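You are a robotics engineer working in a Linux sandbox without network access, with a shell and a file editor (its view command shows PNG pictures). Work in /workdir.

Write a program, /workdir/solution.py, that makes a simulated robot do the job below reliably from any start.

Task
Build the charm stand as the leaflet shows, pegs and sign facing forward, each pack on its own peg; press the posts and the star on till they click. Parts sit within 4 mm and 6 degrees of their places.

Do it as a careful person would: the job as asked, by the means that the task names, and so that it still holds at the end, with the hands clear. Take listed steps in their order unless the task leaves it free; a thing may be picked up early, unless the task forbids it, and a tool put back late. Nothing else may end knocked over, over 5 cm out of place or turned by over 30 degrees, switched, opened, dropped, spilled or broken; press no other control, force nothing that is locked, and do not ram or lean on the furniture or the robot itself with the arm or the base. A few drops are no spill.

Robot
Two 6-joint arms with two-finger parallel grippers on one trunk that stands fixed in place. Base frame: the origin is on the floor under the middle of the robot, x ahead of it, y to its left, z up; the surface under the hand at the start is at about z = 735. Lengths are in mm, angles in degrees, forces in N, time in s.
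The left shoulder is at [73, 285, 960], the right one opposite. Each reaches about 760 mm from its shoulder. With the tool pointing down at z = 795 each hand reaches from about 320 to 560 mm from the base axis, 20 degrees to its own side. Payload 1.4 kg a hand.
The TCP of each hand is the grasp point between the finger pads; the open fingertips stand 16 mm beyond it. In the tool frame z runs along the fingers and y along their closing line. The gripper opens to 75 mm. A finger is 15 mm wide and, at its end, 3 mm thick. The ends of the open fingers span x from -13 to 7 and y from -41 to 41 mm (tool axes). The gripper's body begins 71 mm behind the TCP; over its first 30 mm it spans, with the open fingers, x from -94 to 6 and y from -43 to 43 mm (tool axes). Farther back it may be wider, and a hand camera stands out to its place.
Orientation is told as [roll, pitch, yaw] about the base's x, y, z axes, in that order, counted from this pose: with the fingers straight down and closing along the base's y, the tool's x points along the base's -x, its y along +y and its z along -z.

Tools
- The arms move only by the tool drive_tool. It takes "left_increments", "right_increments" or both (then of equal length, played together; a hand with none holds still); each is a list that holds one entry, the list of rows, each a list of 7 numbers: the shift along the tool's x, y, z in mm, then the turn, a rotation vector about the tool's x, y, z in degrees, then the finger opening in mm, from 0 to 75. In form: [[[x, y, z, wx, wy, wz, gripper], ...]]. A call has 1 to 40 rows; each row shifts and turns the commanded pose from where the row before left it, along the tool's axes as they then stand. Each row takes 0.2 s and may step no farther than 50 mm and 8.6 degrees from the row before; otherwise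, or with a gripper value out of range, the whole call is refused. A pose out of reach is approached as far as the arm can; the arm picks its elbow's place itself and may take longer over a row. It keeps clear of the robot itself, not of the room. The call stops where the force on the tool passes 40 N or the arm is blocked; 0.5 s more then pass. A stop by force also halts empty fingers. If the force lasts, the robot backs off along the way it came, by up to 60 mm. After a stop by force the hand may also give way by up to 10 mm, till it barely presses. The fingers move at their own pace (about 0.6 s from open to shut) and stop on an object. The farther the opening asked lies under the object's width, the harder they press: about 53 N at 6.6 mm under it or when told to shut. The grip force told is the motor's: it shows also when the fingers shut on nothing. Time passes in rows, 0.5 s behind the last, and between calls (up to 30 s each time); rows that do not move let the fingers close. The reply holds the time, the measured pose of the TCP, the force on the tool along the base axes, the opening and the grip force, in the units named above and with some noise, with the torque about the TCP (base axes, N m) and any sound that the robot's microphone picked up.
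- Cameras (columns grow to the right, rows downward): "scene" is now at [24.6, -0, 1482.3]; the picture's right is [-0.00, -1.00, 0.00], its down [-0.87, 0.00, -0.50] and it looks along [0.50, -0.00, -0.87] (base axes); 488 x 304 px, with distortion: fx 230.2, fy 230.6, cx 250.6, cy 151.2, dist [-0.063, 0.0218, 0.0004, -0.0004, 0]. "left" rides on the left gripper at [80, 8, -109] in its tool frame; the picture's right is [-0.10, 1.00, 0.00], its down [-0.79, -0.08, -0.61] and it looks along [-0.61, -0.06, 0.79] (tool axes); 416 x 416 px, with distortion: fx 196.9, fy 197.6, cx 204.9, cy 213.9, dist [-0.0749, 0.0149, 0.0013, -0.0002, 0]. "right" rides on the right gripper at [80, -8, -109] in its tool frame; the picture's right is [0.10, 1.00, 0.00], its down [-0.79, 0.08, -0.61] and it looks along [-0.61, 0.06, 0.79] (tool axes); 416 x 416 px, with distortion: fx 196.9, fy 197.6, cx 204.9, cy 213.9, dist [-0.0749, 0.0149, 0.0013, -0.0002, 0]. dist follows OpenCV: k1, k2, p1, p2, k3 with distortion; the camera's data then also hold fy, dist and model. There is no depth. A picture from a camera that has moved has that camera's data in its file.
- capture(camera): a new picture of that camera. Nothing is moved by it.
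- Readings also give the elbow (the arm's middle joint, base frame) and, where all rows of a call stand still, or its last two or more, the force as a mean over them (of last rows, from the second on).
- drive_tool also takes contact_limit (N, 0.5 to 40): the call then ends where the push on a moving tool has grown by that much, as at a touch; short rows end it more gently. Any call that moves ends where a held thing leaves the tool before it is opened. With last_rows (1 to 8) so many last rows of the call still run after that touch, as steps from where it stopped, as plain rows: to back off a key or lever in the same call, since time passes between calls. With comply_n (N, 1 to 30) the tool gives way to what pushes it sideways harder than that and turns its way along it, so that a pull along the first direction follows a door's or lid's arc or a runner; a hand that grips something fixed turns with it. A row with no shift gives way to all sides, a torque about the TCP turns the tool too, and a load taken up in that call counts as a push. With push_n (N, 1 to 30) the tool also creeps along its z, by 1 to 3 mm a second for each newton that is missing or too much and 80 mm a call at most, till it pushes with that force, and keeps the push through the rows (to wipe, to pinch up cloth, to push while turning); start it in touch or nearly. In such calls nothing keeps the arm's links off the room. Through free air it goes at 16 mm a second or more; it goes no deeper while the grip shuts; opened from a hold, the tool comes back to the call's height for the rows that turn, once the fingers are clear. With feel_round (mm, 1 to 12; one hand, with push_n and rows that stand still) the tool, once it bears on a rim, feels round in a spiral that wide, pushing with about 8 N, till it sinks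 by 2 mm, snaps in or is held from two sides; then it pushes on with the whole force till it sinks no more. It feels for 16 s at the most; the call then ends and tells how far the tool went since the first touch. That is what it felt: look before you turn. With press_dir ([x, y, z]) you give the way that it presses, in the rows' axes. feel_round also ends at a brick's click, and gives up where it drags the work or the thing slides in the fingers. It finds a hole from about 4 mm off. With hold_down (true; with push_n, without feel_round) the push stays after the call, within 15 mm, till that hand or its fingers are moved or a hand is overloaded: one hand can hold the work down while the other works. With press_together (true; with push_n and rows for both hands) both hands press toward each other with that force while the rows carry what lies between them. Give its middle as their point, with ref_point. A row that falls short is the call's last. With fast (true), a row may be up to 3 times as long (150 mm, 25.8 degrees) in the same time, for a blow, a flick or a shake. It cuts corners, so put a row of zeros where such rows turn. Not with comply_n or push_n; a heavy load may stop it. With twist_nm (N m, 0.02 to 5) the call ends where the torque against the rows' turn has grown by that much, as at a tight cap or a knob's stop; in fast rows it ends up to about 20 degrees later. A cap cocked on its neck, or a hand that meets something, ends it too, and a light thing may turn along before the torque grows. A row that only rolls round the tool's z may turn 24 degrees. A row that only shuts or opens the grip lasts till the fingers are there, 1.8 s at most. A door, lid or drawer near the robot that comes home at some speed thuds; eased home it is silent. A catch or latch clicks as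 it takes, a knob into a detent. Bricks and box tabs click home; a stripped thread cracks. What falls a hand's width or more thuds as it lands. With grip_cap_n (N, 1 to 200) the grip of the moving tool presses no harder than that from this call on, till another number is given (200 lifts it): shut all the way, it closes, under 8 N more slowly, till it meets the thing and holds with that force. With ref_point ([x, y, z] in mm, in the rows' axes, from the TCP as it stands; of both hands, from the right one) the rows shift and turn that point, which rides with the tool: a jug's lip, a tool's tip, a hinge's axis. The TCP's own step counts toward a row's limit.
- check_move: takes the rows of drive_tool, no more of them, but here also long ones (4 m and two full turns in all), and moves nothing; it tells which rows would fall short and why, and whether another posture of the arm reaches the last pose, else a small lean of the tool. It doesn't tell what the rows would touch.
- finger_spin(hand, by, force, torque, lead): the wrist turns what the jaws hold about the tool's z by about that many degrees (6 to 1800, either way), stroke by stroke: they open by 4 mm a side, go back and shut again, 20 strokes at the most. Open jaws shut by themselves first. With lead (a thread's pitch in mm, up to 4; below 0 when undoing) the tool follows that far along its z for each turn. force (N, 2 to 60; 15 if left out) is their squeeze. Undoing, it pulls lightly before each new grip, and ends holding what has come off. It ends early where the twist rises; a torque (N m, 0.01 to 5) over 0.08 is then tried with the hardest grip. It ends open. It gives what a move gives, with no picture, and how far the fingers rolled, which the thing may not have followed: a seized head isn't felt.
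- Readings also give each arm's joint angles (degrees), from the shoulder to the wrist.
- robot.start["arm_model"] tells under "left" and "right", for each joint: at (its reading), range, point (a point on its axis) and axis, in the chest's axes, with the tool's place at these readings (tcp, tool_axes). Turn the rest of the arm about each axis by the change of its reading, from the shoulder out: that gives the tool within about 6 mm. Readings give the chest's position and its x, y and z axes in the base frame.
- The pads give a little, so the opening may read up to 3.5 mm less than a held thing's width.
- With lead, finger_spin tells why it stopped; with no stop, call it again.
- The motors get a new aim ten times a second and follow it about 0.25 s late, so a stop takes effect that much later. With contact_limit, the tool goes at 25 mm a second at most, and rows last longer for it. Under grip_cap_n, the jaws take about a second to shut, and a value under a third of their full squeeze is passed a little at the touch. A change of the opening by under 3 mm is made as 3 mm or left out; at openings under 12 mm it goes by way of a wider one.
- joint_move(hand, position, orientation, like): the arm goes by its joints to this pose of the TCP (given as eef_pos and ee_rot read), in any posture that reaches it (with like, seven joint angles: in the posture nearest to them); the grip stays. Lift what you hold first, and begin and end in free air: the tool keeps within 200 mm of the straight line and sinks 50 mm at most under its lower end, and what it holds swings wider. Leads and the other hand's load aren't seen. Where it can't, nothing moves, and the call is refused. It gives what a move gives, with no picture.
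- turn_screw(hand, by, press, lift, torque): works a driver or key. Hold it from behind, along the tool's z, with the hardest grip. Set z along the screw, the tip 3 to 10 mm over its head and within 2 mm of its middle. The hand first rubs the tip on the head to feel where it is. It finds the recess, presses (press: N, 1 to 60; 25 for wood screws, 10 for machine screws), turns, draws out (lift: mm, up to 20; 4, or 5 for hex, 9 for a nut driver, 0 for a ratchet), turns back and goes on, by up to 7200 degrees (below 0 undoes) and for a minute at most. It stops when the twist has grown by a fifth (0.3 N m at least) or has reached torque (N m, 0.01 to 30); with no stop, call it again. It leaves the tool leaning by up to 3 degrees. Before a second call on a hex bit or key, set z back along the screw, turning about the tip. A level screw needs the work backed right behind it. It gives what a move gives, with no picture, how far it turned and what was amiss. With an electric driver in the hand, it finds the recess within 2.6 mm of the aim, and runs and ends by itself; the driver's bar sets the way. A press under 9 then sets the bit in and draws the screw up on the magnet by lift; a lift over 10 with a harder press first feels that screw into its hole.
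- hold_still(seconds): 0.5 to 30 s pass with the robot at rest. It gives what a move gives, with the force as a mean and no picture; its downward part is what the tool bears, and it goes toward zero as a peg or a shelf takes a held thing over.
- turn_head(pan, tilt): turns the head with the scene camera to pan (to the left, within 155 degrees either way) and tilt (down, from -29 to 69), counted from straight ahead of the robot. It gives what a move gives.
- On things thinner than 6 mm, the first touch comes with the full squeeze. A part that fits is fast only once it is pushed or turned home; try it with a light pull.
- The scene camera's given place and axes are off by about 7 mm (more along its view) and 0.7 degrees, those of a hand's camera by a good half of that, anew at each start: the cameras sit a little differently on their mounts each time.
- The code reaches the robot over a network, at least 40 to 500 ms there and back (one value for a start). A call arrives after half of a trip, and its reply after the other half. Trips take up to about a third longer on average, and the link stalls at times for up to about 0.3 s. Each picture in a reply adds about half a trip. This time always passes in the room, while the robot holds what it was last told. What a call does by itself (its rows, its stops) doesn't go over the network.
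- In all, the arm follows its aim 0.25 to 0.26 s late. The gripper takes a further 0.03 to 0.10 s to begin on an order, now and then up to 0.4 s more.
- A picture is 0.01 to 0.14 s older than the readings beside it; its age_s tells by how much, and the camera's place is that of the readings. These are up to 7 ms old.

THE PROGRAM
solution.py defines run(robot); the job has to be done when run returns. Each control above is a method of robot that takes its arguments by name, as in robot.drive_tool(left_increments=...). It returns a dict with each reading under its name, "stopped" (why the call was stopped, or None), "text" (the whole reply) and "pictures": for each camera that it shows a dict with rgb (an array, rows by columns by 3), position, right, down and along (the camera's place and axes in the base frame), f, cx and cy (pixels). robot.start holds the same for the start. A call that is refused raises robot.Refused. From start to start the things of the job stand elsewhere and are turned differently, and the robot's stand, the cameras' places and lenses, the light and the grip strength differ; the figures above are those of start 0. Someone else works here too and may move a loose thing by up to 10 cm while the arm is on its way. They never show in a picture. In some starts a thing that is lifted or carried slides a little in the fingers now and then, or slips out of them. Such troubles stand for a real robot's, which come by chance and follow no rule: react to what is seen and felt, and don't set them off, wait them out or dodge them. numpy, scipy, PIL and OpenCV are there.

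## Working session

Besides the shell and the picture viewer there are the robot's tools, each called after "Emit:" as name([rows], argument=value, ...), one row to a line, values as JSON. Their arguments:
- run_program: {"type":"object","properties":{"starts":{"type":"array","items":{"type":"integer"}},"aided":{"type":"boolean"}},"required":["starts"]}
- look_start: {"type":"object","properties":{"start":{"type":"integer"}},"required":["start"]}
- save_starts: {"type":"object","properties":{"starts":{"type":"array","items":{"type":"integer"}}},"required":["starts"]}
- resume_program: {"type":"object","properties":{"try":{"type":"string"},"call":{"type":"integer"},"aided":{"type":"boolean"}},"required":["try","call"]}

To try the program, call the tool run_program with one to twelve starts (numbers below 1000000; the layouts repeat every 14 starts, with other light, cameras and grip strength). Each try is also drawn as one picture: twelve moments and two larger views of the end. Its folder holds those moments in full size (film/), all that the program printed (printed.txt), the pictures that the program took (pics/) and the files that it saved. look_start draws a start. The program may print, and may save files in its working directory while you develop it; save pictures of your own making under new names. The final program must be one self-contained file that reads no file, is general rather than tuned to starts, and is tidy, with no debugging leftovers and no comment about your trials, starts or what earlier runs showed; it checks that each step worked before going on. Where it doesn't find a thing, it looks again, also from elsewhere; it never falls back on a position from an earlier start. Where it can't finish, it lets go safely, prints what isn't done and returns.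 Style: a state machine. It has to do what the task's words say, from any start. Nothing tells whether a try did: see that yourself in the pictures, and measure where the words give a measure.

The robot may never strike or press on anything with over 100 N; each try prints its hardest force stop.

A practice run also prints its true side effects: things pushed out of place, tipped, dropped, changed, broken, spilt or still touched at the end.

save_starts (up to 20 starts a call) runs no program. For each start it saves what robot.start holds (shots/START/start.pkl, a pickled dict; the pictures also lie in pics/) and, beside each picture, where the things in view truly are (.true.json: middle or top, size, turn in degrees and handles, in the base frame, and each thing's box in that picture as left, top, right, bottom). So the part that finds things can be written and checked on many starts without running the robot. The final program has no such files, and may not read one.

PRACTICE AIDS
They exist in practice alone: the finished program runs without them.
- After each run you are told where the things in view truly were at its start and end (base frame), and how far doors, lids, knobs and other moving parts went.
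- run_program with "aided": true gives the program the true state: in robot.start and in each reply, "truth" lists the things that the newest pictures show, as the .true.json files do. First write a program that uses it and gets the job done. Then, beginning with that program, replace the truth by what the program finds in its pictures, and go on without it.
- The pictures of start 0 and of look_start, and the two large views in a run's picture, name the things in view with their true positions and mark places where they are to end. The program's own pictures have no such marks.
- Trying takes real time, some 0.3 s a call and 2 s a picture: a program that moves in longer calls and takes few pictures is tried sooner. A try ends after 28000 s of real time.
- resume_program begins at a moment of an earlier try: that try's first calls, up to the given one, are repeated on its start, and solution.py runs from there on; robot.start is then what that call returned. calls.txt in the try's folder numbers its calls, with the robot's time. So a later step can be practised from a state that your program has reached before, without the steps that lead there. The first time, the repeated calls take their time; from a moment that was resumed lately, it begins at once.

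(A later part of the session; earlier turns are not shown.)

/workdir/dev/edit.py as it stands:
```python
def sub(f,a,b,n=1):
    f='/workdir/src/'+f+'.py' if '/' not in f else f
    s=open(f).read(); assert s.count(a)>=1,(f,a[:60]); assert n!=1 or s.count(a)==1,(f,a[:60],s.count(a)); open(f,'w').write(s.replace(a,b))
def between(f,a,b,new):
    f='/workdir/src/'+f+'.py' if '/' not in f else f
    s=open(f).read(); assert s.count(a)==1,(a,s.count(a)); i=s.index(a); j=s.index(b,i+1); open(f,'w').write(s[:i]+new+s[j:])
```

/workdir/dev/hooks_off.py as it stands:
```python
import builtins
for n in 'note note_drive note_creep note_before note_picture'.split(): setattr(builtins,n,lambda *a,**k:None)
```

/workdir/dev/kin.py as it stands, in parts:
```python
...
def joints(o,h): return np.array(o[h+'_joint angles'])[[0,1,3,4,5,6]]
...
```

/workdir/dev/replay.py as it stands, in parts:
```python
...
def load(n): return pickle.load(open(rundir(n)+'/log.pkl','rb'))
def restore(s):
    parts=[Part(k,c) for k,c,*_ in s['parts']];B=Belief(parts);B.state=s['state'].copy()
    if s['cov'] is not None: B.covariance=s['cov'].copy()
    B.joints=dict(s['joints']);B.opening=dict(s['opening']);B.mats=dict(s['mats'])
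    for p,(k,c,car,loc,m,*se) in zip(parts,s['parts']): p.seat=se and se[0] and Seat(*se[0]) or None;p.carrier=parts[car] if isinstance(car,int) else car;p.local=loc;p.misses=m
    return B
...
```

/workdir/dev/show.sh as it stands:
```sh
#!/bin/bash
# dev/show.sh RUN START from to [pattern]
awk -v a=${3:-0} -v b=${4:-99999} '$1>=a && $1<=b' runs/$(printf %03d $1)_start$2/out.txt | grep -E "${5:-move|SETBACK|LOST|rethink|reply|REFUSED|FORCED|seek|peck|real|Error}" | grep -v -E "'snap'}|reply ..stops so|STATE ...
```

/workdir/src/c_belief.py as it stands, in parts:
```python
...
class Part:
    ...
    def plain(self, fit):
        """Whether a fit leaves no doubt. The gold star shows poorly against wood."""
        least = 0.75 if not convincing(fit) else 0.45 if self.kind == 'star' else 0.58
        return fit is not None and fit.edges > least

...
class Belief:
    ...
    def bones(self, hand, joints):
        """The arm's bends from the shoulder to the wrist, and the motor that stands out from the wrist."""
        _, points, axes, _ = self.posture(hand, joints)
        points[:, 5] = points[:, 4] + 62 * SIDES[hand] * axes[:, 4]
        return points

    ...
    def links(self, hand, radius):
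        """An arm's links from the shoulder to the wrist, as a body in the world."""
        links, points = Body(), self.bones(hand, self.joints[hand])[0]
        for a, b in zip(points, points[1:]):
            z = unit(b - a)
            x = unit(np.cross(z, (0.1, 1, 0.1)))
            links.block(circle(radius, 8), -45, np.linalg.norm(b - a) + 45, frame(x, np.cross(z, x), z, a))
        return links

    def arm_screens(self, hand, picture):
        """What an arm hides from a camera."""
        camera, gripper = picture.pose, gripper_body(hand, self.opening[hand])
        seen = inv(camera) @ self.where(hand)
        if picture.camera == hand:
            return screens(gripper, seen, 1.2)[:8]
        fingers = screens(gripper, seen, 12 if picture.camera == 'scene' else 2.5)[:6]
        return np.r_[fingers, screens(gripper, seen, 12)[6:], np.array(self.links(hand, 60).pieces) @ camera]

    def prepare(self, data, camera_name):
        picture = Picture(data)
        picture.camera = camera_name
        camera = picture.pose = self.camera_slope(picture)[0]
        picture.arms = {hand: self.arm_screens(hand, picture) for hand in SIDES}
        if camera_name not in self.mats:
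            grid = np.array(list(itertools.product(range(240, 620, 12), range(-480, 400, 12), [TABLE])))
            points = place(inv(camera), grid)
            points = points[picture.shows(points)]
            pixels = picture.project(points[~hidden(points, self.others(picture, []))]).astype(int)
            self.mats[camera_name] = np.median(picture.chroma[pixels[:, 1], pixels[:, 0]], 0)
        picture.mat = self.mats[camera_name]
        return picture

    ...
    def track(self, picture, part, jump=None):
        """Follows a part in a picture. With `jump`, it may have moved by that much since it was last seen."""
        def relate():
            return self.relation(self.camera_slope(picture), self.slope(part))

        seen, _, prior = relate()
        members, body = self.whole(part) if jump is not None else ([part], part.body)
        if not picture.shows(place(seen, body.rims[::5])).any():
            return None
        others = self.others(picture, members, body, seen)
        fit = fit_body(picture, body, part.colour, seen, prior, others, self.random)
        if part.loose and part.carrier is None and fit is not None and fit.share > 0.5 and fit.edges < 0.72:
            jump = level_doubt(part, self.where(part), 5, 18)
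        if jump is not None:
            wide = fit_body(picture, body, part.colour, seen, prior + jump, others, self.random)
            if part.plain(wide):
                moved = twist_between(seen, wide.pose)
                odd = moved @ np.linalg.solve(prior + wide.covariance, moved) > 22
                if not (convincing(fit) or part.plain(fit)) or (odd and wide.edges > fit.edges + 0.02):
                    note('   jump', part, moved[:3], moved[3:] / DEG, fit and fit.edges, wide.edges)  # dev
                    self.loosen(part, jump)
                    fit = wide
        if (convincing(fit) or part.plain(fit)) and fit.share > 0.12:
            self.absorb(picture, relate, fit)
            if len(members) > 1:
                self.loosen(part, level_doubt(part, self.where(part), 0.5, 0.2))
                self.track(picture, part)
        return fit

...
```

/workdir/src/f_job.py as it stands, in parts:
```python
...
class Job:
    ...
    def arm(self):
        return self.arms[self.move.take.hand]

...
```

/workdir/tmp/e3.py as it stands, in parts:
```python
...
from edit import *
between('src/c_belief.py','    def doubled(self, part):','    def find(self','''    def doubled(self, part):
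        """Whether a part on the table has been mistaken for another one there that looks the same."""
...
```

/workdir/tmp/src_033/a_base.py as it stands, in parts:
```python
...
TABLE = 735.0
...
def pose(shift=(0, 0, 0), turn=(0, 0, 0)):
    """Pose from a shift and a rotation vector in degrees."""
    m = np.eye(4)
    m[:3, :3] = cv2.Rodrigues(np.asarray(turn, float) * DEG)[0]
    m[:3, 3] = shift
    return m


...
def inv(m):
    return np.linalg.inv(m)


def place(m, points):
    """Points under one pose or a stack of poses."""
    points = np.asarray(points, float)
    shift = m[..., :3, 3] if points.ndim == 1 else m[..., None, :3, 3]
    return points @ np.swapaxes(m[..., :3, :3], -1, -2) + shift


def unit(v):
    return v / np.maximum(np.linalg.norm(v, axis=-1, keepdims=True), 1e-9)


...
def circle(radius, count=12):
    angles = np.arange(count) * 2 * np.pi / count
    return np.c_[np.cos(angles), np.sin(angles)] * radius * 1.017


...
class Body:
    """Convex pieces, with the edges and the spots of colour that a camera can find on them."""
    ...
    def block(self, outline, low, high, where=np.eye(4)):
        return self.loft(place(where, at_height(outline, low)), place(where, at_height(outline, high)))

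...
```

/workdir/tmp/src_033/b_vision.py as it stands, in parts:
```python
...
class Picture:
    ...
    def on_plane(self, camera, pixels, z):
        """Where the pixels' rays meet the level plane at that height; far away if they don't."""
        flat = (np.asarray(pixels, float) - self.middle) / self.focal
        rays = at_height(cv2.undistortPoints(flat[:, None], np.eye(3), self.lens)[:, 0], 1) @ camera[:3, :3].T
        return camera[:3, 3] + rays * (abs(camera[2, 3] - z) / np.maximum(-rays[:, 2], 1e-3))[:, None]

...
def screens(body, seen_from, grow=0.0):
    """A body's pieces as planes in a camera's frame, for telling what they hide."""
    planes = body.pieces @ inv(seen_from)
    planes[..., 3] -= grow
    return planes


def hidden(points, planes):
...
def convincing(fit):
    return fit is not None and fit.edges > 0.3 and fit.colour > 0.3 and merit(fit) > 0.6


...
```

Emit:
run_program(starts=[113,103,104,106,107,108,110,111], aided=true)

```text
start 113: the program ran to its end; ended at 950 s after 555 calls; force stops 0; side effects: none; picture: runs/035_start113/film.png
truly, at the start (base frame, mm): peg rail middle [298.0, 200.0, 742.0], turned -69.0 degrees; red bear pack middle [477.0, -322.0, 768.0], turned -108.0 degrees; yellow bear pack middle [279.0, -225.0, 768.0], turned -86.0 degrees; blue bear pack middle [564.0, -437.0, 768.0], turned -73.0 degrees; peg rail middle [518.0, 190.0, 742.0], turned -90.0 degrees; pink heart pack middle [302.0, -309.0, 768.0], turned -85.0 degrees; purple heart pack middle [418.0, -377.0, 768.0], turned -85.0 degrees; green heart pack middle [385.0, -507.0, 768.0], turned -103.0 degrees; header sign middle [585.0, 72.0, 757.0], turned -88.0 degrees; square post middle [579.0, -284.0, 782.0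], turned -107.0 degrees; square post middle [514.0, -253.0, 782.0], turned -82.0 degrees; square post middle [611.0, -435.0, 782.0], turned -105.0 degrees; square post middle [598.0, -385.0, 782.0], turned -72.0 degrees; star topper middle [589.0, -233.0, 754.0], turned -76.0 degrees; stand foot middle [433.0, -100.0, 751.0], turned -90.0 degrees
truly, at the end (base frame, mm): peg rail middle [434.0, -100.0, 826.0], turned -90.0 degrees; red bear pack middle [425.0, -34.0, 802.0], turned -90.0 degrees; yellow bear pack middle [425.0, -100.0, 802.0], turned -90.0 degrees; blue bear pack middle [424.0, -166.0, 802.0], turned -90.0 degrees; peg rail middle [434.0, -100.0, 906.0], turned -90.0 degrees; pink heart pack middle [425.0, -34.0, 882.0], turned -91.0 degrees; purple heart pack middle [425.0, -100.0, 882.0], turned -90.0 degrees; green heart pack middle [424.0, -166.0, 882.0], turned -90.0 degrees; header sign middle [455.0, -100.0, 935.0], turned -90.0 degrees; square post middle [455.0, -212.0, 800.0], turned -90.0 degrees; square post middle [455.0, 12.0, 800.0], turned 90.0 degrees; square post middle [455.0, -212.0, 880.0], turned 0.0 degrees; square post middle [455.0, 12.0, 880.0], turned 90.0 degrees; star topper middle [455.0, -100.0, 969.0], turned -90.0 degrees
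The stand is built.

start 103: the program ran to its end; ended at 1179 s after 713 calls; force stops 0; side effects: none; picture: runs/035_start103/film.png
truly, at the start (base frame, mm): peg rail middle [366.0, 259.0, 742.0], turned -119.0 degrees; red bear pack middle [488.0, -265.0, 768.0], turned -110.0 degrees; yellow bear pack middle [336.0, -195.0, 768.0], turned -74.0 degrees; blue bear pack middle [570.0, -293.0, 768.0], turned -118.0 degrees; peg rail middle [546.0, 231.0, 742.0], turned -93.0 degrees; pink heart pack middle [374.0, -336.0, 768.0], turned -129.0 degrees; purple heart pack middle [531.0, -379.0, 768.0], turned -86.0 degrees; green heart pack middle [443.0, -392.0, 768.0], turned -84.0 degrees; header sign middle [644.0, 207.0, 757.0], turned -93.0 degrees; square post middle [710.0, -192.0, 782.0], turned -102.0 degrees; square post middle [621.0, -282.0, 782.0], turned -52.0 degrees; square post middle [731.0, -276.0, 782.0], turned -99.0 degrees; square post middle [577.0, -400.0, 782.0], turned -63.0 degrees; star topper middle [583.0, -189.0, 754.0], turned -108.0 degrees; stand foot middle [483.0, -50.0, 751.0], turned -90.0 degrees
truly, at the end (base frame, mm): peg rail middle [484.0, -50.0, 826.0], turned -90.0 degrees; red bear pack middle [474.0, 16.0, 802.0], turned -90.0 degrees; yellow bear pack middle [474.0, -50.0, 802.0], turned -90.0 degrees; blue bear pack middle [474.0, -116.0, 802.0], turned -90.0 degrees; peg rail middle [484.0, -51.0, 906.0], turned -90.0 degrees; pink heart pack middle [472.0, 15.0, 882.0], turned -90.0 degrees; purple heart pack middle [474.0, -51.0, 882.0], turned -90.0 degrees; green heart pack middle [474.0, -117.0, 882.0], turned -90.0 degrees; header sign middle [505.0, -50.0, 935.0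], turned -90.0 degrees; square post middle [505.0, 62.0, 880.0], turned 0.0 degrees; square post middle [505.0, -162.0, 800.0], turned 0.0 degrees; square post middle [505.0, -162.0, 880.0], turned 0.0 degrees; square post middle [505.0, 62.0, 800.0], turned -89.0 degrees; star topper middle [505.0, -50.0, 969.0], turned -88.0 degrees; paint middle [318.0, -849.0, 762.0], turned -90.0 degrees
Setback: the right arm does not get to its place.
The stand is built.

start 104: the program ran to its end; ended at 1013 s after 609 calls; force stops 0; side effects: none; picture: runs/035_start104/film.png
truly, at the start (base frame, mm): peg rail middle [286.0, 187.0, 742.0], turned -79.0 degrees; red bear pack middle [554.0, -218.0, 768.0], turned -77.0 degrees; yellow bear pack middle [519.0, -138.0, 768.0], turned -93.0 degrees; blue bear pack middle [477.0, -408.0, 768.0], turned -51.0 degrees; peg rail middle [399.0, 323.0, 742.0], turned -91.0 degrees; pink heart pack middle [414.0, -243.0, 768.0], turned -100.0 degrees; purple heart pack middle [354.0, -214.0, 768.0], turned -89.0 degrees; green heart pack middle [536.0, -316.0, 768.0], turned -120.0 degrees; header sign middle [593.0, 216.0, 757.0], turned -85.0 degrees; square post middle [671.0, -57.0, 782.0], turned -54.0 degrees; square post middle [619.0, -237.0, 782.0], turned -60.0 degrees; square post middle [679.0, -227.0, 782.0], turned -61.0 degrees; square post middle [651.0, -305.0, 782.0], turned -70.0 degrees; star topper middle [605.0, -64.0, 754.0], turned -98.0 degrees; stand foot middle [433.0, 0.0, 751.0], turned -90.0 degrees
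truly, at the end (base frame, mm): peg rail middle [434.0, 0.0, 826.0], turned -90.0 degrees; red bear pack middle [424.0, 66.0, 802.0], turned -90.0 degrees; yellow bear pack middle [425.0, 0.0, 802.0], turned -90.0 degrees; blue bear pack middle [426.0, -66.0, 802.0], turned -90.0 degrees; peg rail middle [434.0, 0.0, 906.0], turned -90.0 degrees; pink heart pack middle [424.0, 66.0, 882.0], turned -90.0 degrees; purple heart pack middle [424.0, 0.0, 882.0], turned -90.0 degrees; green heart pack middle [425.0, -66.0, 882.0], turned -89.0 degrees; header sign middle [455.0, 0.0, 935.0], turned -90.0 degrees; square post middle [455.0, -112.0, 880.0], turned -1.0 degrees; square post middle [455.0, -112.0, 800.0], turned 0.0 degrees; square post middle [455.0, 112.0, 880.0], turned 1.0 degrees; square post middle [455.0, 112.0, 800.0], turned 0.0 degrees; star topper middle [455.0, 0.0, 969.0], turned -90.0 degrees; paint middle [268.0, -799.0, 762.0], turned -90.0 degrees
The stand is built.

start 106: the program ran to its end; ended at 1211 s after 608 calls; force stops 0; side effects: none; picture: runs/035_start106/film.png
truly, at the start (base frame, mm): peg rail middle [348.0, 183.0, 742.0], turned -91.0 degrees; red bear pack middle [558.0, -250.0, 768.0], turned -61.0 degrees; yellow bear pack middle [383.0, -212.0, 768.0], turned -105.0 degrees; blue bear pack middle [512.0, -410.0, 768.0], turned -95.0 degrees; peg rail middle [520.0, 264.0, 742.0], turned -76.0 degrees; pink heart pack middle [415.0, -272.0, 768.0], turned -84.0 degrees; purple heart pack middle [501.0, -247.0, 768.0], turned -78.0 degrees; green heart pack middle [378.0, -431.0, 768.0], turned -130.0 degrees; header sign middle [634.0, 202.0, 757.0], turned -95.0 degrees; square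 post middle [615.0, -239.0, 782.0], turned -99.0 degrees; square post middle [621.0, -288.0, 782.0], turned -91.0 degrees; square post middle [605.0, -385.0, 782.0], turned -96.0 degrees; square post middle [484.0, -300.0, 782.0], turned -93.0 degrees; star topper middle [599.0, -159.0, 754.0], turned -101.0 degrees; stand foot middle [483.0, -50.0, 751.0], turned -90.0 degrees
truly, at the end (base frame, mm): peg rail middle [484.0, -50.0, 826.0], turned -90.0 degrees; red bear pack middle [474.0, 16.0, 802.0], turned -90.0 degrees; yellow bear pack middle [475.0, -50.0, 802.0], turned -90.0 degrees; blue bear pack middle [473.0, -116.0, 802.0], turned -90.0 degrees; peg rail middle [484.0, -50.0, 906.0], turned -90.0 degrees; pink heart pack middle [474.0, 16.0, 882.0], turned -90.0 degrees; purple heart pack middle [474.0, -50.0, 882.0], turned -90.0 degrees; green heart pack middle [474.0, -116.0, 882.0], turned -91.0 degrees; header sign middle [505.0, -50.0, 935.0], turned -90.0 degrees; square post middle [505.0, 62.0, 880.0], turned -90.0 degrees; square post middle [505.0, -162.0, 880.0], turned 0.0 degrees; square post middle [505.0, -162.0, 800.0], turned 0.0 degrees; square post middle [505.0, 62.0, 800.0], turned 180.0 degrees; star topper middle [505.0, -50.0, 969.0], turned -89.0 degrees; paint middle [318.0, -849.0, 762.0], turned -90.0 degrees
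The stand is built.

start 107: the program ran to its end; ended at 1080 s after 595 calls; force stops 0; side effects: none; picture: runs/035_start107/film.png
truly, at the start (base frame, mm): peg rail middle [352.0, 286.0, 742.0], turned -125.0 degrees; red bear pack middle [452.0, -218.0, 768.0], turned -67.0 degrees; yellow bear pack middle [368.0, -225.0, 768.0], turned -125.0 degrees; blue bear pack middle [562.0, -392.0, 768.0], turned -75.0 degrees; peg rail middle [531.0, 295.0, 742.0], turned -95.0 degrees; pink heart pack middle [412.0, -298.0, 768.0], turned -61.0 degrees; purple heart pack middle [567.0, -275.0, 768.0], turned -124.0 degrees; green heart pack middle [517.0, -345.0, 768.0], turned -82.0 degrees; header sign middle [620.0, 282.0, 757.0], turned -94.0 degrees; square post middle [543.0, -148.0, 782.0], turned -76.0 degrees; square post middle [515.0, -199.0, 782.0], turned -87.0 degrees; square post middle [638.0, -214.0, 782.0], turned -71.0 degrees; square post middle [635.0, -288.0, 782.0], turned -102.0 degrees; star topper middle [598.0, -97.0, 754.0], turned -101.0 degrees; stand foot middle [433.0, 0.0, 751.0], turned -90.0 degrees
truly, at the end (base frame, mm): peg rail middle [434.0, -1.0, 906.0], turned -90.0 degrees; red bear pack middle [424.0, 66.0, 802.0], turned -90.0 degrees; yellow bear pack middle [425.0, 0.0, 802.0], turned -90.0 degrees; blue bear pack middle [423.0, -66.0, 802.0], turned -90.0 degrees; peg rail middle [434.0, 0.0, 826.0], turned -90.0 degrees; pink heart pack middle [423.0, 65.0, 882.0], turned -90.0 degrees; purple heart pack middle [425.0, -1.0, 882.0], turned -89.0 degrees; green heart pack middle [424.0, -67.0, 882.0], turned -89.0 degrees; header sign middle [455.0, 0.0, 935.0], turned -90.0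 degrees; square post middle [455.0, -112.0, 880.0], turned 0.0 degrees; square post middle [455.0, -112.0, 800.0], turned -90.0 degrees; square post middle [455.0, 112.0, 800.0], turned 0.0 degrees; square post middle [455.0, 112.0, 880.0], turned 0.0 degrees; star topper middle [455.0, 0.0, 969.0], turned -90.0 degrees; paint middle [268.0, -799.0, 762.0], turned -90.0 degrees
The stand is built.

start 108: the program ran to its end; ended at 1410 s after 912 calls; force stops 0; side effects: none; picture: runs/035_start108/film.png
truly, at the start (base frame, mm): peg rail middle [327.0, 189.0, 742.0], turned -90.0 degrees; red bear pack middle [438.0, -353.0, 768.0], turned -82.0 degrees; yellow bear pack middle [275.0, -198.0, 768.0], turned -55.0 degrees; blue bear pack middle [459.0, -474.0, 768.0], turned -83.0 degrees; peg rail middle [483.0, 201.0, 742.0], turned -87.0 degrees; pink heart pack middle [330.0, -403.0, 768.0], turned -80.0 degrees; purple heart pack middle [378.0, -332.0, 768.0], turned -76.0 degrees; green heart pack middle [322.0, -488.0, 768.0], turned -64.0 degrees; header sign middle [598.0, 110.0, 757.0], turned -94.0 degrees; square post middle [542.0, -295.0, 782.0], turned -84.0 degrees; square post middle [524.0, -252.0, 782.0], turned -114.0 degrees; square post middle [537.0, -434.0, 782.0], turned -94.0 degrees; square post middle [628.0, -465.0, 782.0], turned -120.0 degrees; star topper middle [548.0, -116.0, 754.0], turned -92.0 degrees; stand foot middle [433.0, -100.0, 751.0], turned -90.0 degrees
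truly, at the end (base frame, mm): peg rail middle [434.0, -100.0, 826.0], turned -90.0 degrees; red bear pack middle [424.0, -34.0, 802.0], turned -90.0 degrees; yellow bear pack middle [424.0, -100.0, 802.0], turned -89.0 degrees; blue bear pack middle [425.0, -166.0, 802.0], turned -90.0 degrees; peg rail middle [434.0, -100.0, 906.0], turned -90.0 degrees; pink heart pack middle [423.0, -34.0, 882.0], turned -90.0 degrees; purple heart pack middle [423.0, -100.0, 882.0], turned -90.0 degrees; green heart pack middle [424.0, -166.0, 882.0], turned -90.0 degrees; header sign middle [455.0, -100.0, 935.0], turned -90.0 degrees; square post middle [455.0, -212.0, 800.0], turned -90.0 degrees; square post middle [455.0, 12.0, 880.0], turned -180.0 degrees; square post middle [455.0, 12.0, 800.0], turned 89.0 degrees; square post middle [455.0, -212.0, 880.0], turned 0.0 degrees; star topper middle [455.0, -100.0, 969.0], turned -88.0 degrees
Setback: the right arm was stopped: stopped in row 6 (right hand): the held thing left the tool; the commanded pose is now the measured one.
The stand is built.

start 110: the program ran to its end; ended at 1053 s after 692 calls; force stops 0; side effects: none; picture: runs/035_start110/film.png
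truly, at the start (base frame, mm): peg rail middle [397.0, 228.0, 742.0], turned -85.0 degrees; red bear pack middle [455.0, -310.0, 768.0], turned -69.0 degrees; yellow bear pack middle [333.0, -213.0, 768.0], turned -55.0 degrees; peg rail middle [526.0, 213.0, 742.0], turned -89.0 degrees; pink heart pack middle [311.0, -352.0, 768.0], turned -58.0 degrees; purple heart pack middle [469.0, -412.0, 768.0], turned -83.0 degrees; green heart pack middle [299.0, -480.0, 768.0], turned -74.0 degrees; header sign middle [654.0, 190.0, 757.0], turned -60.0 degrees; square post middle [541.0, -244.0, 782.0], turned -98.0 degrees; square post middle [552.0, -291.0, 782.0], turned -112.0 degrees; square post middle [550.0, -403.0, 782.0], turned -120.0 degrees; square post middle [621.0, -462.0, 782.0], turned -95.0 degrees; star topper middle [557.0, -85.0, 754.0], turned -104.0 degrees; stand foot middle [433.0, -100.0, 751.0], turned -90.0 degrees
truly, at the end (base frame, mm): peg rail middle [434.0, -100.0, 826.0], turned -90.0 degrees; red bear pack middle [424.0, -34.0, 802.0], turned -90.0 degrees; yellow bear pack middle [424.0, -100.0, 802.0], turned -90.0 degrees; blue bear pack middle [423.0, -166.0, 802.0], turned -90.0 degrees; peg rail middle [434.0, -100.0, 906.0], turned -90.0 degrees; pink heart pack middle [424.0, -34.0, 882.0], turned -90.0 degrees; purple heart pack middle [423.0, -100.0, 882.0], turned -90.0 degrees; green heart pack middle [424.0, -166.0, 882.0], turned -89.0 degrees; header sign middle [455.0, -100.0, 935.0], turned -90.0 degrees; square post middle [455.0, -212.0, 880.0], turned -90.0 degrees; square post middle [455.0, 12.0, 880.0], turned -91.0 degrees; square post middle [455.0, 12.0, 800.0], turned 0.0 degrees; square post middle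 [455.0, -212.0, 800.0], turned -1.0 degrees; star topper middle [455.0, -100.0, 969.0], turned -91.0 degrees
The stand is built.

start 111: the program ran to its end; ended at 1148 s after 744 calls; force stops 0; side effects: none; picture: runs/035_start111/film.png
truly, at the start (base frame, mm): peg rail middle [347.0, 201.0, 742.0], turned -91.0 degrees; red bear pack middle [556.0, -168.0, 768.0], turned -100.0 degrees; yellow bear pack middle [381.0, -221.0, 768.0], turned -61.0 degrees; blue bear pack middle [404.0, -355.0, 768.0], turned -65.0 degrees; peg rail middle [495.0, 312.0, 742.0], turned -91.0 degrees; pink heart pack middle [450.0, -284.0, 768.0], turned -55.0 degrees; purple heart pack middle [453.0, -175.0, 768.0], turned -86.0 degrees; green heart pack middle [351.0, -349.0, 768.0], turned -57.0 degrees; header sign middle [657.0, 323.0, 757.0], turned -79.0 degrees; square post middle [666.0, -168.0, 782.0], turned -76.0 degrees; square post middle [489.0, -225.0, 782.0], turned -97.0 degrees; square post middle [698.0, -265.0, 782.0], turned -54.0 degrees; square post middle [567.0, -271.0, 782.0], turned -113.0 degrees; star topper middle [679.0, -78.0, 754.0], turned -76.0 degrees; stand foot middle [483.0, 0.0, 751.0], turned -90.0 degrees
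truly, at the end (base frame, mm): peg rail middle [485.0, 0.0, 826.0], turned -90.0 degrees; red bear pack middle [474.0, 66.0, 802.0], turned -90.0 degrees; yellow bear pack middle [474.0, 0.0, 802.0], turned -90.0 degrees; blue bear pack middle [474.0, -66.0, 802.0], turned -90.0 degrees; peg rail middle [485.0, 0.0, 906.0], turned -90.0 degrees; pink heart pack middle [473.0, 66.0, 882.0], turned -90.0 degrees; purple heart pack middle [475.0, 0.0, 882.0], turned -90.0 degrees; green heart pack middle [474.0, -66.0, 882.0], turned -90.0 degrees; header sign middle [506.0, 0.0, 935.0], turned -90.0 degrees; square post middle [505.0, 112.0, 880.0], turned -91.0 degrees; square post middle [505.0, -112.0, 800.0], turned -90.0 degrees; square post middle [505.0, -112.0, 880.0], turned -1.0 degrees; square post middle [505.0, 112.0, 800.0], turned 179.0 degrees; star topper middle [505.0, 0.0, 969.0], turned -88.0 degrees; paint middle [318.0, -799.0, 762.0], turned -90.0 degrees
The stand is built.
```

```bash
cd /workdir; cp -r src tmp/src_035; for s in 113 103 104 106 107 108 110 111; do f=runs/035_start$s/out.txt; echo "== $s snaps $(grep -c "'snap'" $f) pops $(grep -c "'pop'" $f) thud $(grep -c "thud" $f) pecks $(grep -c peck $f) moves $(grep -c ' move ' $f) cpu $(tail -1 $f | cut -c1-20)"; W=130 dev/show.sh 35 $s 0 9999 "SETBACK|LOST|rethink|reply|REFUSED|mend|jump foot" | head -14; done
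```

```text
== 113 snaps 5 pops 0 thud 0 pecks 8 moves 16 cpu 555 950 real 1314.55
213 jump foot [-0.8 -1.8 0 ] [0.1 0 0.2] 0.77 0.91
223 jump foot [2.3 -0.2 -0.6] [-0 0.1 1.3] 0.88 0.91
== 103 snaps 5 pops 0 thud 0 pecks 10 moves 17 cpu 713 1179 real 1550.4
60 LOST post
385 SETBACK the R arm does not get to its place
439 LOST blue pack
== 104 snaps 6 pops 1 thud 0 pecks 10 moves 14 cpu 609 1012 real 1410.5
207 LOST green pack
344 reply {'heard': 'pop'}
== 106 snaps 5 pops 0 thud 0 pecks 8 moves 17 cpu 608 1211 real 1530.8
76 LOST post
316 jump foot [0.1 -17.7 0 ] [0 0 -0.4] 0.85 0.88
318 jump foot [-0.8 15.5 0.5] [0.2 0.1 0.9] 0.41 0.88
326 rethink post post1@-112 <R w22 at[505 -167 879] p22 y90 c0.2>
532 jump foot [5.3 1.9 1.2] [0 0 -0.2] 0.76 0.88
534 jump foot [-3.3 -0.1 -0.8] [-0 -0 0.1] 0.72 0.79
== 107 snaps 5 pops 0 thud 0 pecks 8 moves 15 cpu 595 1080 real 1440.0
64 LOST post
210 LOST blue pack
497 jump foot [-0.6 19.8 -0 ] [0 0 0.8] 0.88 0.95
== 108 snaps 5 pops 0 thud 0 pecks 18 moves 18 cpu 912 1410 real 1862.8
63 LOST post
309 jump foot [0.1 -16.9 -0 ] [0 0 -0] 0.83 0.86
309 LOST post
311 jump foot [-0.1 17.1 0 ] [0 0 0.1] 0.61 0.80
472 reply {'stopped': 'stopped in row 6 (R hand): the held thing L the tool; '}
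472 SETBACK the R arm was stopped: stopped in row 6 (R hand): the held thing L the tool; 
472 LOST purple pack
== 110 snaps 5 pops 0 thud 0 pecks 10 moves 16 cpu 692 1053 real 1384.3
385 jump foot [0.2 -0.6 -0.5] [0.2 0.2 0.8] 0.85 0.87
== 111 snaps 5 pops 0 thud 0 pecks 9 moves 17 cpu 744 1148 real 1404.4
465 jump foot [1.8 -2.7 0.3] [-0.1 0.2 0.2] 0.86 0.89
```

```bash
cd /workdir; W=200 dev/show.sh 35 106 312 320 "pic|jump|STATE|move"; W=200 dev/show.sh 35 107 493 503 "pic|jump|STATE|move";  W=200 dev/show.sh 35 108 305 312 "pic|jump|STATE|move|LOST"; python3 dev/replay.py 35:106 "[316]" 2 1; cp tmp/a.png tmp/b.png; python3 dev/replay.py 35:107 "[497]" 2 1; cp tmp/a.png tmp/c.png;python3 dev/replay.py 35:108 "[309]" 2 1; python3 -c "
import cv2,numpy as np
ims=[cv2.imread('tmp/%s.png'%n) for n in 'bca'];h=max(i.shape[0] for i in ims)
cv2.imwrite('tmp/a.png',cv2.resize(np.hstack([np.pad(i,((0,h-i.shape[0]),(0,0),(0,0))) for i in ims]),None,fx=.75,fy=.75,interpolation=cv2.INTER_AREA))"
```

```text
312 STATE let_go
314 STATE check
315 pic R *foot:86/83/51
315 STATE choose
316 jump foot [0.1 -17.7 0 ] [0 0 -0.4] 0.85 0.88
316 pic scene *foot:87/99/13 post:28/11/53!
316 STATE plan
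316 move post post1@-112 <R w22 at[616 -290 780] p22 y0 c0.1> <R w22 at[503 -185 879] p22 y89 c0.1>
316 STATE reach
318 jump foot [-0.8 15.5 0.5] [0.2 0.1 0.9] 0.41 0.88
318 pic R *foot:87/100/8 *post:88/100/100
320 pic R *foot:90/50/0 *post:86/100/100
320 STATE grasp
493 STATE let_go
495 STATE check
496 pic L *foot:80/50/23 *sign:96/98/69
496 STATE choose
497 jump foot [-0.6 19.8 -0 ] [0 0 0.8] 0.88 0.95
497 pic scene *foot:95/100/7 blue:74/28/63!
497 STATE plan
497 move star star1@0 <R w8 at[591 -105 767] p37 y78 c0.7> <R w8 at[449 -8 981] p37 y89 c2.5>
497 STATE reach
501 pic R *foot:86/99/96 red:76/24/35! purp:70/0/32! *star:77/99/100
503 jump star [0.3 2.4 -0 ] [0 -0 -0.1] 0.76 0.79
503 pic R *foot:83/99/55 yell:79/1/63! *star:78/99/100
503 STATE grasp
305 STATE let_go
307 STATE check
308 pic R *foot:87/100/72
308 STATE choose
309 jump foot [0.1 -16.9 -0 ] [0 0 -0] 0.83 0.86
309 pic scene *foot:85/99/29 red:43/34/89! post:25/0/100!
309 LOST post
309 STATE search
311 jump foot [-0.1 17.1 0 ] [0 0 0.1] 0.61 0.80
311 pic scene *foot:80/74/96
```

View /workdir/tmp/a.png

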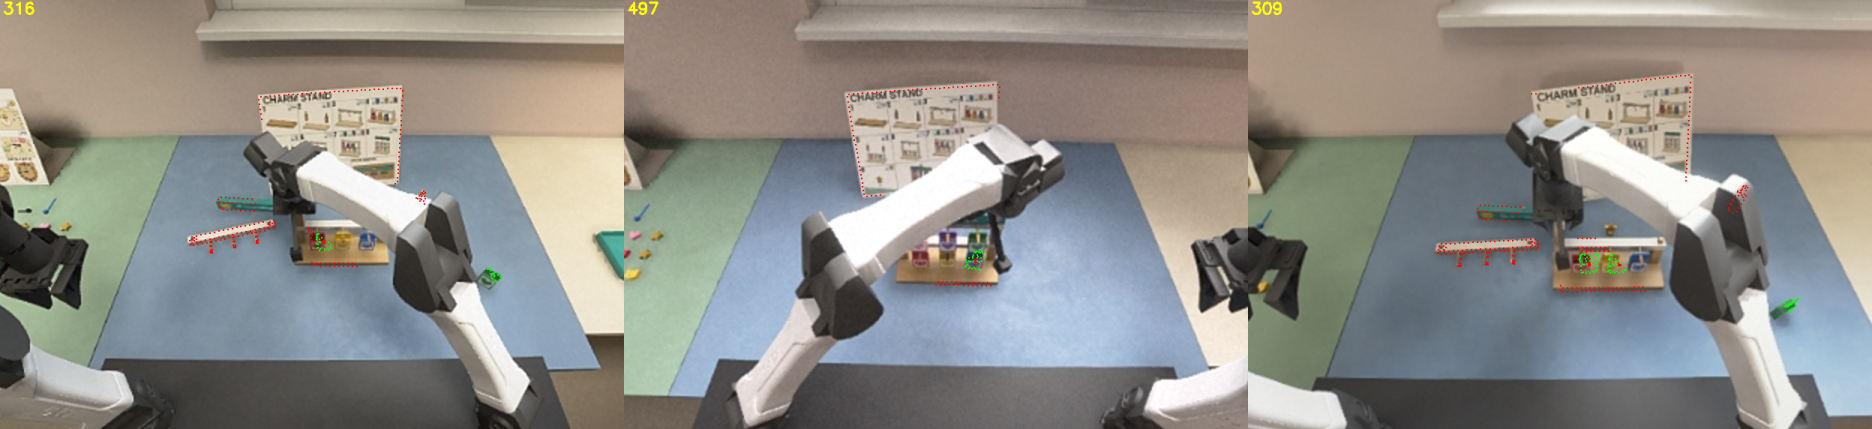

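```bash
cd /workdir; cat > tmp/y4.py <<'E'
import sys,glob;sys.path[:0]=['/workdir/dev','/workdir/tmp']
from u1 import *
from f_job import *
ims=[]
for run,call in (('35:106',316),('35:107',497),('35:108',309)):
    e=[e for e in load(run) if e['kind']=='pic' and e['call']==call][0]
    B=restore(e['before']);d=dict(e['data']);d['rgb']=cv2.imdecode(d['rgb'],1)
    pic=B.prepare(d,'scene')
    u,v=np.meshgrid(np.arange(488),np.arange(304))
    P=place(inv(pic.pose),pic.on_plane(pic.pose,np.c_[u.ravel(),v.ravel()],TABLE))
    m=np.concatenate([hidden(p,np.concatenate(list(pic.arms.values()))) for p in np.array_split(P,20)]).reshape(304,488)
    im=d['rgb'][...,::-1].copy();im[m]=im[m]*0.6+np.array([0,0,100])
    ims.append(im)
cv2.imwrite('tmp/a.png',cv2.resize(np.hstack(ims),None,fx=1.3,fy=1.3))
E
cat > /tmp/e4.py <<'E'
import sys;sys.path.insert(0,'dev')
from edit import *
sub('src/c_belief.py',"""        return np.r_[fingers, screens(gripper, seen, 12)[6:], np.array(self.links(hand, 60).pieces) @ camera]""",
"""        arm = self.links(hand, 60).block(circle(85, 8), -60, 100, pose(self.bones(hand, self.joints[hand])[0, 2]))
        return np.r_[fingers, screens(gripper, seen, 12)[6:], np.array(arm.pieces) @ camera]""")
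sub('src/c_belief.py',"""                if not (convincing(fit) or part.plain(fit)) or (odd and wide.edges > fit.edges + 0.02):""",
"""                margin = max(0.02, np.linalg.norm(moved[:3]) / 160)
                if not (convincing(fit) or part.plain(fit)) or (odd and wide.edges > fit.edges + margin):""")
E
python3 /tmp/e4.py; python3 dev/build.py; python3 tmp/y4.py;  W=200 dev/show.sh 35 104 325 375 "STATE|move|peck|reply|sits|press|line_up" | grep -v "STATE \(reach\|grasp\|carry\)"
```

```text
2727 lines
334 STATE fit_on
342 line_up [0.1 0.1 -0.2 -0.3 0.1 -1.5] [0.3 0.5 -0.1]
344 reply {'heard': 'pop'}
345 peck 0 -5.64 0.30 [-0.3 0.2 23 0.1 0.2 21.8]
345 STATE slide_on
352 STATE let_go
354 STATE check
355 sits rail 1.04 [0.2 0.2 0.3] [-0.4 -1.3 -0.1]
355 sits rail 1.04 [0.2 0.2 0.3] [-0.4 -1.3 -0.1]
355 STATE choose
356 STATE plan
356 move purple pack pack1@0 <R w40 at[351 -216 758] p45 y1 c0.3> <R w40 at[421 -1 873] p45 y0 c0.3>
369 STATE hang
373 line_up [0.7 0.1 -0.6] [-0 -0.1 -1 ]
```

View /workdir/tmp/a.png

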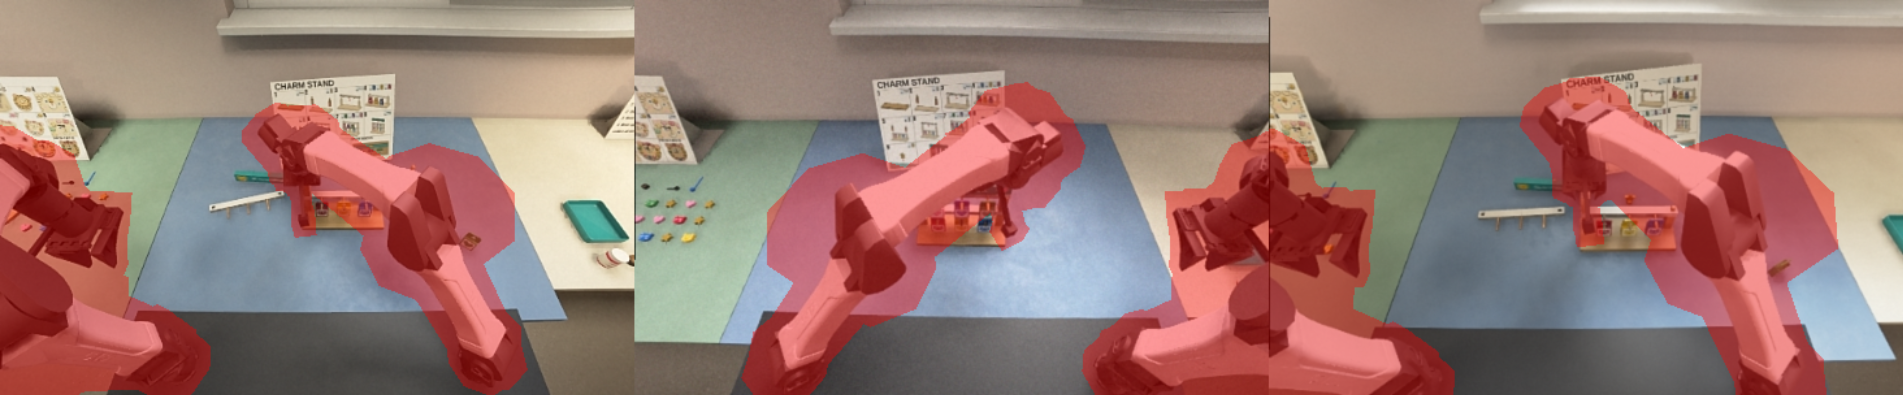

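```bash
cd /workdir; sed -i 's/block(circle(85, 8), -60, 100, pose(self.bones/block(circle(70, 8), -30, 55, pose(self.bones/' src/c_belief.py; python3 dev/build.py; python3 tmp/y4.py; grep -n "heard" runs/035_start104/out.txt | cut -c1-100; W=200 dev/show.sh 35 104 342 352 "." | cut -c1-140
```

```text
2727 lines
71:54 137    reply {'heard': 'snap'}
125:101 199    reply {'heard': 'snap'}
328:272 540    reply {'heard': 'snap'}
378:314 594    reply {'heard': 'snap'}
410:344 641    reply {'heard': 'pop'}
412:345 642    reply {'heard': 'snap'}
685:599 990    reply {'heard': 'snap'}
342 pic L *foot:89/50/3 *rail:89/88/47
342 line_up [0.1 0.1 -0.2 -0.3 0.1 -1.5] [0.3 0.5 -0.1]
342 sink 6.17 [456.3 -1.5] -3.00
343 sink 3.15 [457.1 -2.1] -0.10
344 reply {'heard': 'pop'}
344 sink 1.23 [456.5 -1.8] -3.10
345 sink -1.64 [456.3 -1.4] -2.70
345 peck 0 -5.64 0.30 [-0.3 0.2 23 0.1 0.2 21.8]
345 STATE slide_on
346 pic L *foot:85/50/4 *rail:89/89/47
346 started [-0.2 0.1 22.5 0.1 0.1 22 ]
346 sink 21.25 [456.4 -1.5] -4.20
347 sink 16.05 [456.4 -1.3] -3.40
348 sink 10.15 [456.3 -1.2] -3.70
349 sink 6.42 [456.3 -1.5] -3.80
350 sink 1.09 [456.4 -1.2] -3.20
351 sink 0.72 [456.3 -1.4] -3.20
352 sink 0.47 [456.2 -1.5] -3.70
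352 slid [-0.4 0.1 1.6 0.1 0.1 1.4] 0.80
352 STATE let_go
```

View /workdir/tmp/a.png

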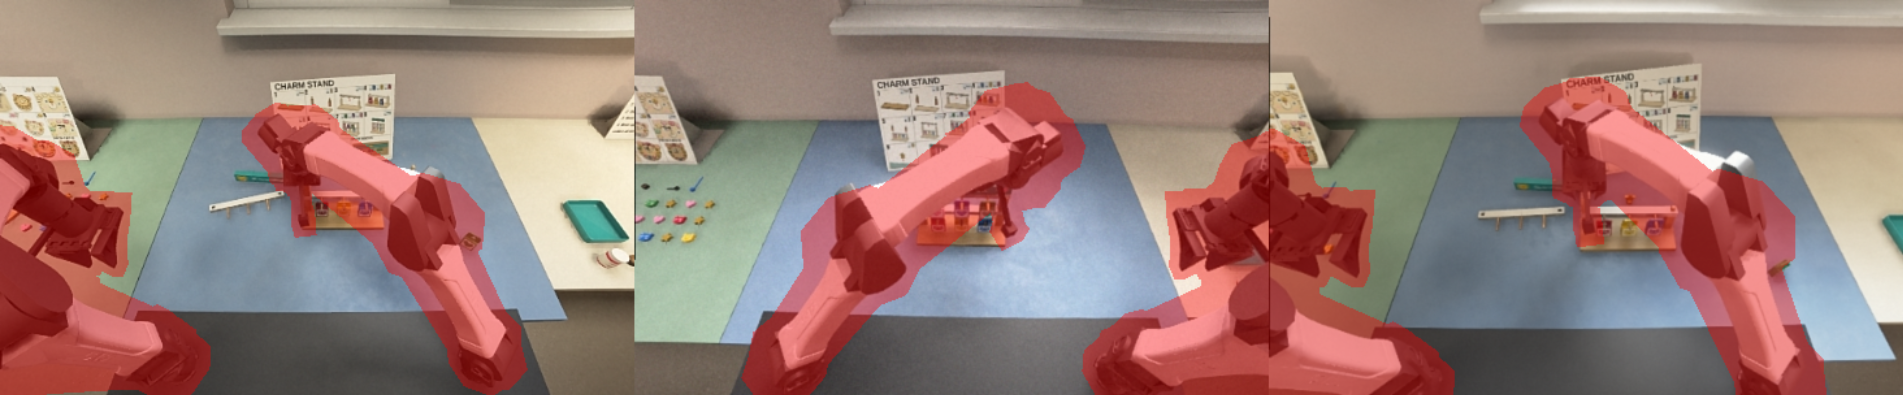

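```bash
cd /workdir; cat > /tmp/e5.py <<'E'
import sys;sys.path.insert(0,'dev')
from edit import *
between('src/c_belief.py',"        arm = self.links(hand, 60)","    def prepare","""        return np.r_[fingers, screens(gripper, seen, 12)[6:], np.array(self.links(hand, 60).pieces) @ camera]

""")
sub('src/c_belief.py',"""        links, points = Body(), self.bones(hand, self.joints[hand])[0]
""","""        links, points = Body(), self.bones(hand, self.joints[hand])[0]
        _, upper, fore = np.diff(points[:4], axis=0)
        points = np.insert(points, 3, points[2] + 55 * unit(np.cross(fore, np.cross(upper, fore))), 0)  # the crook
""")
E
python3 /tmp/e5.py; python3 dev/build.py; python3 tmp/y4.py
```

```text
2728 lines
```

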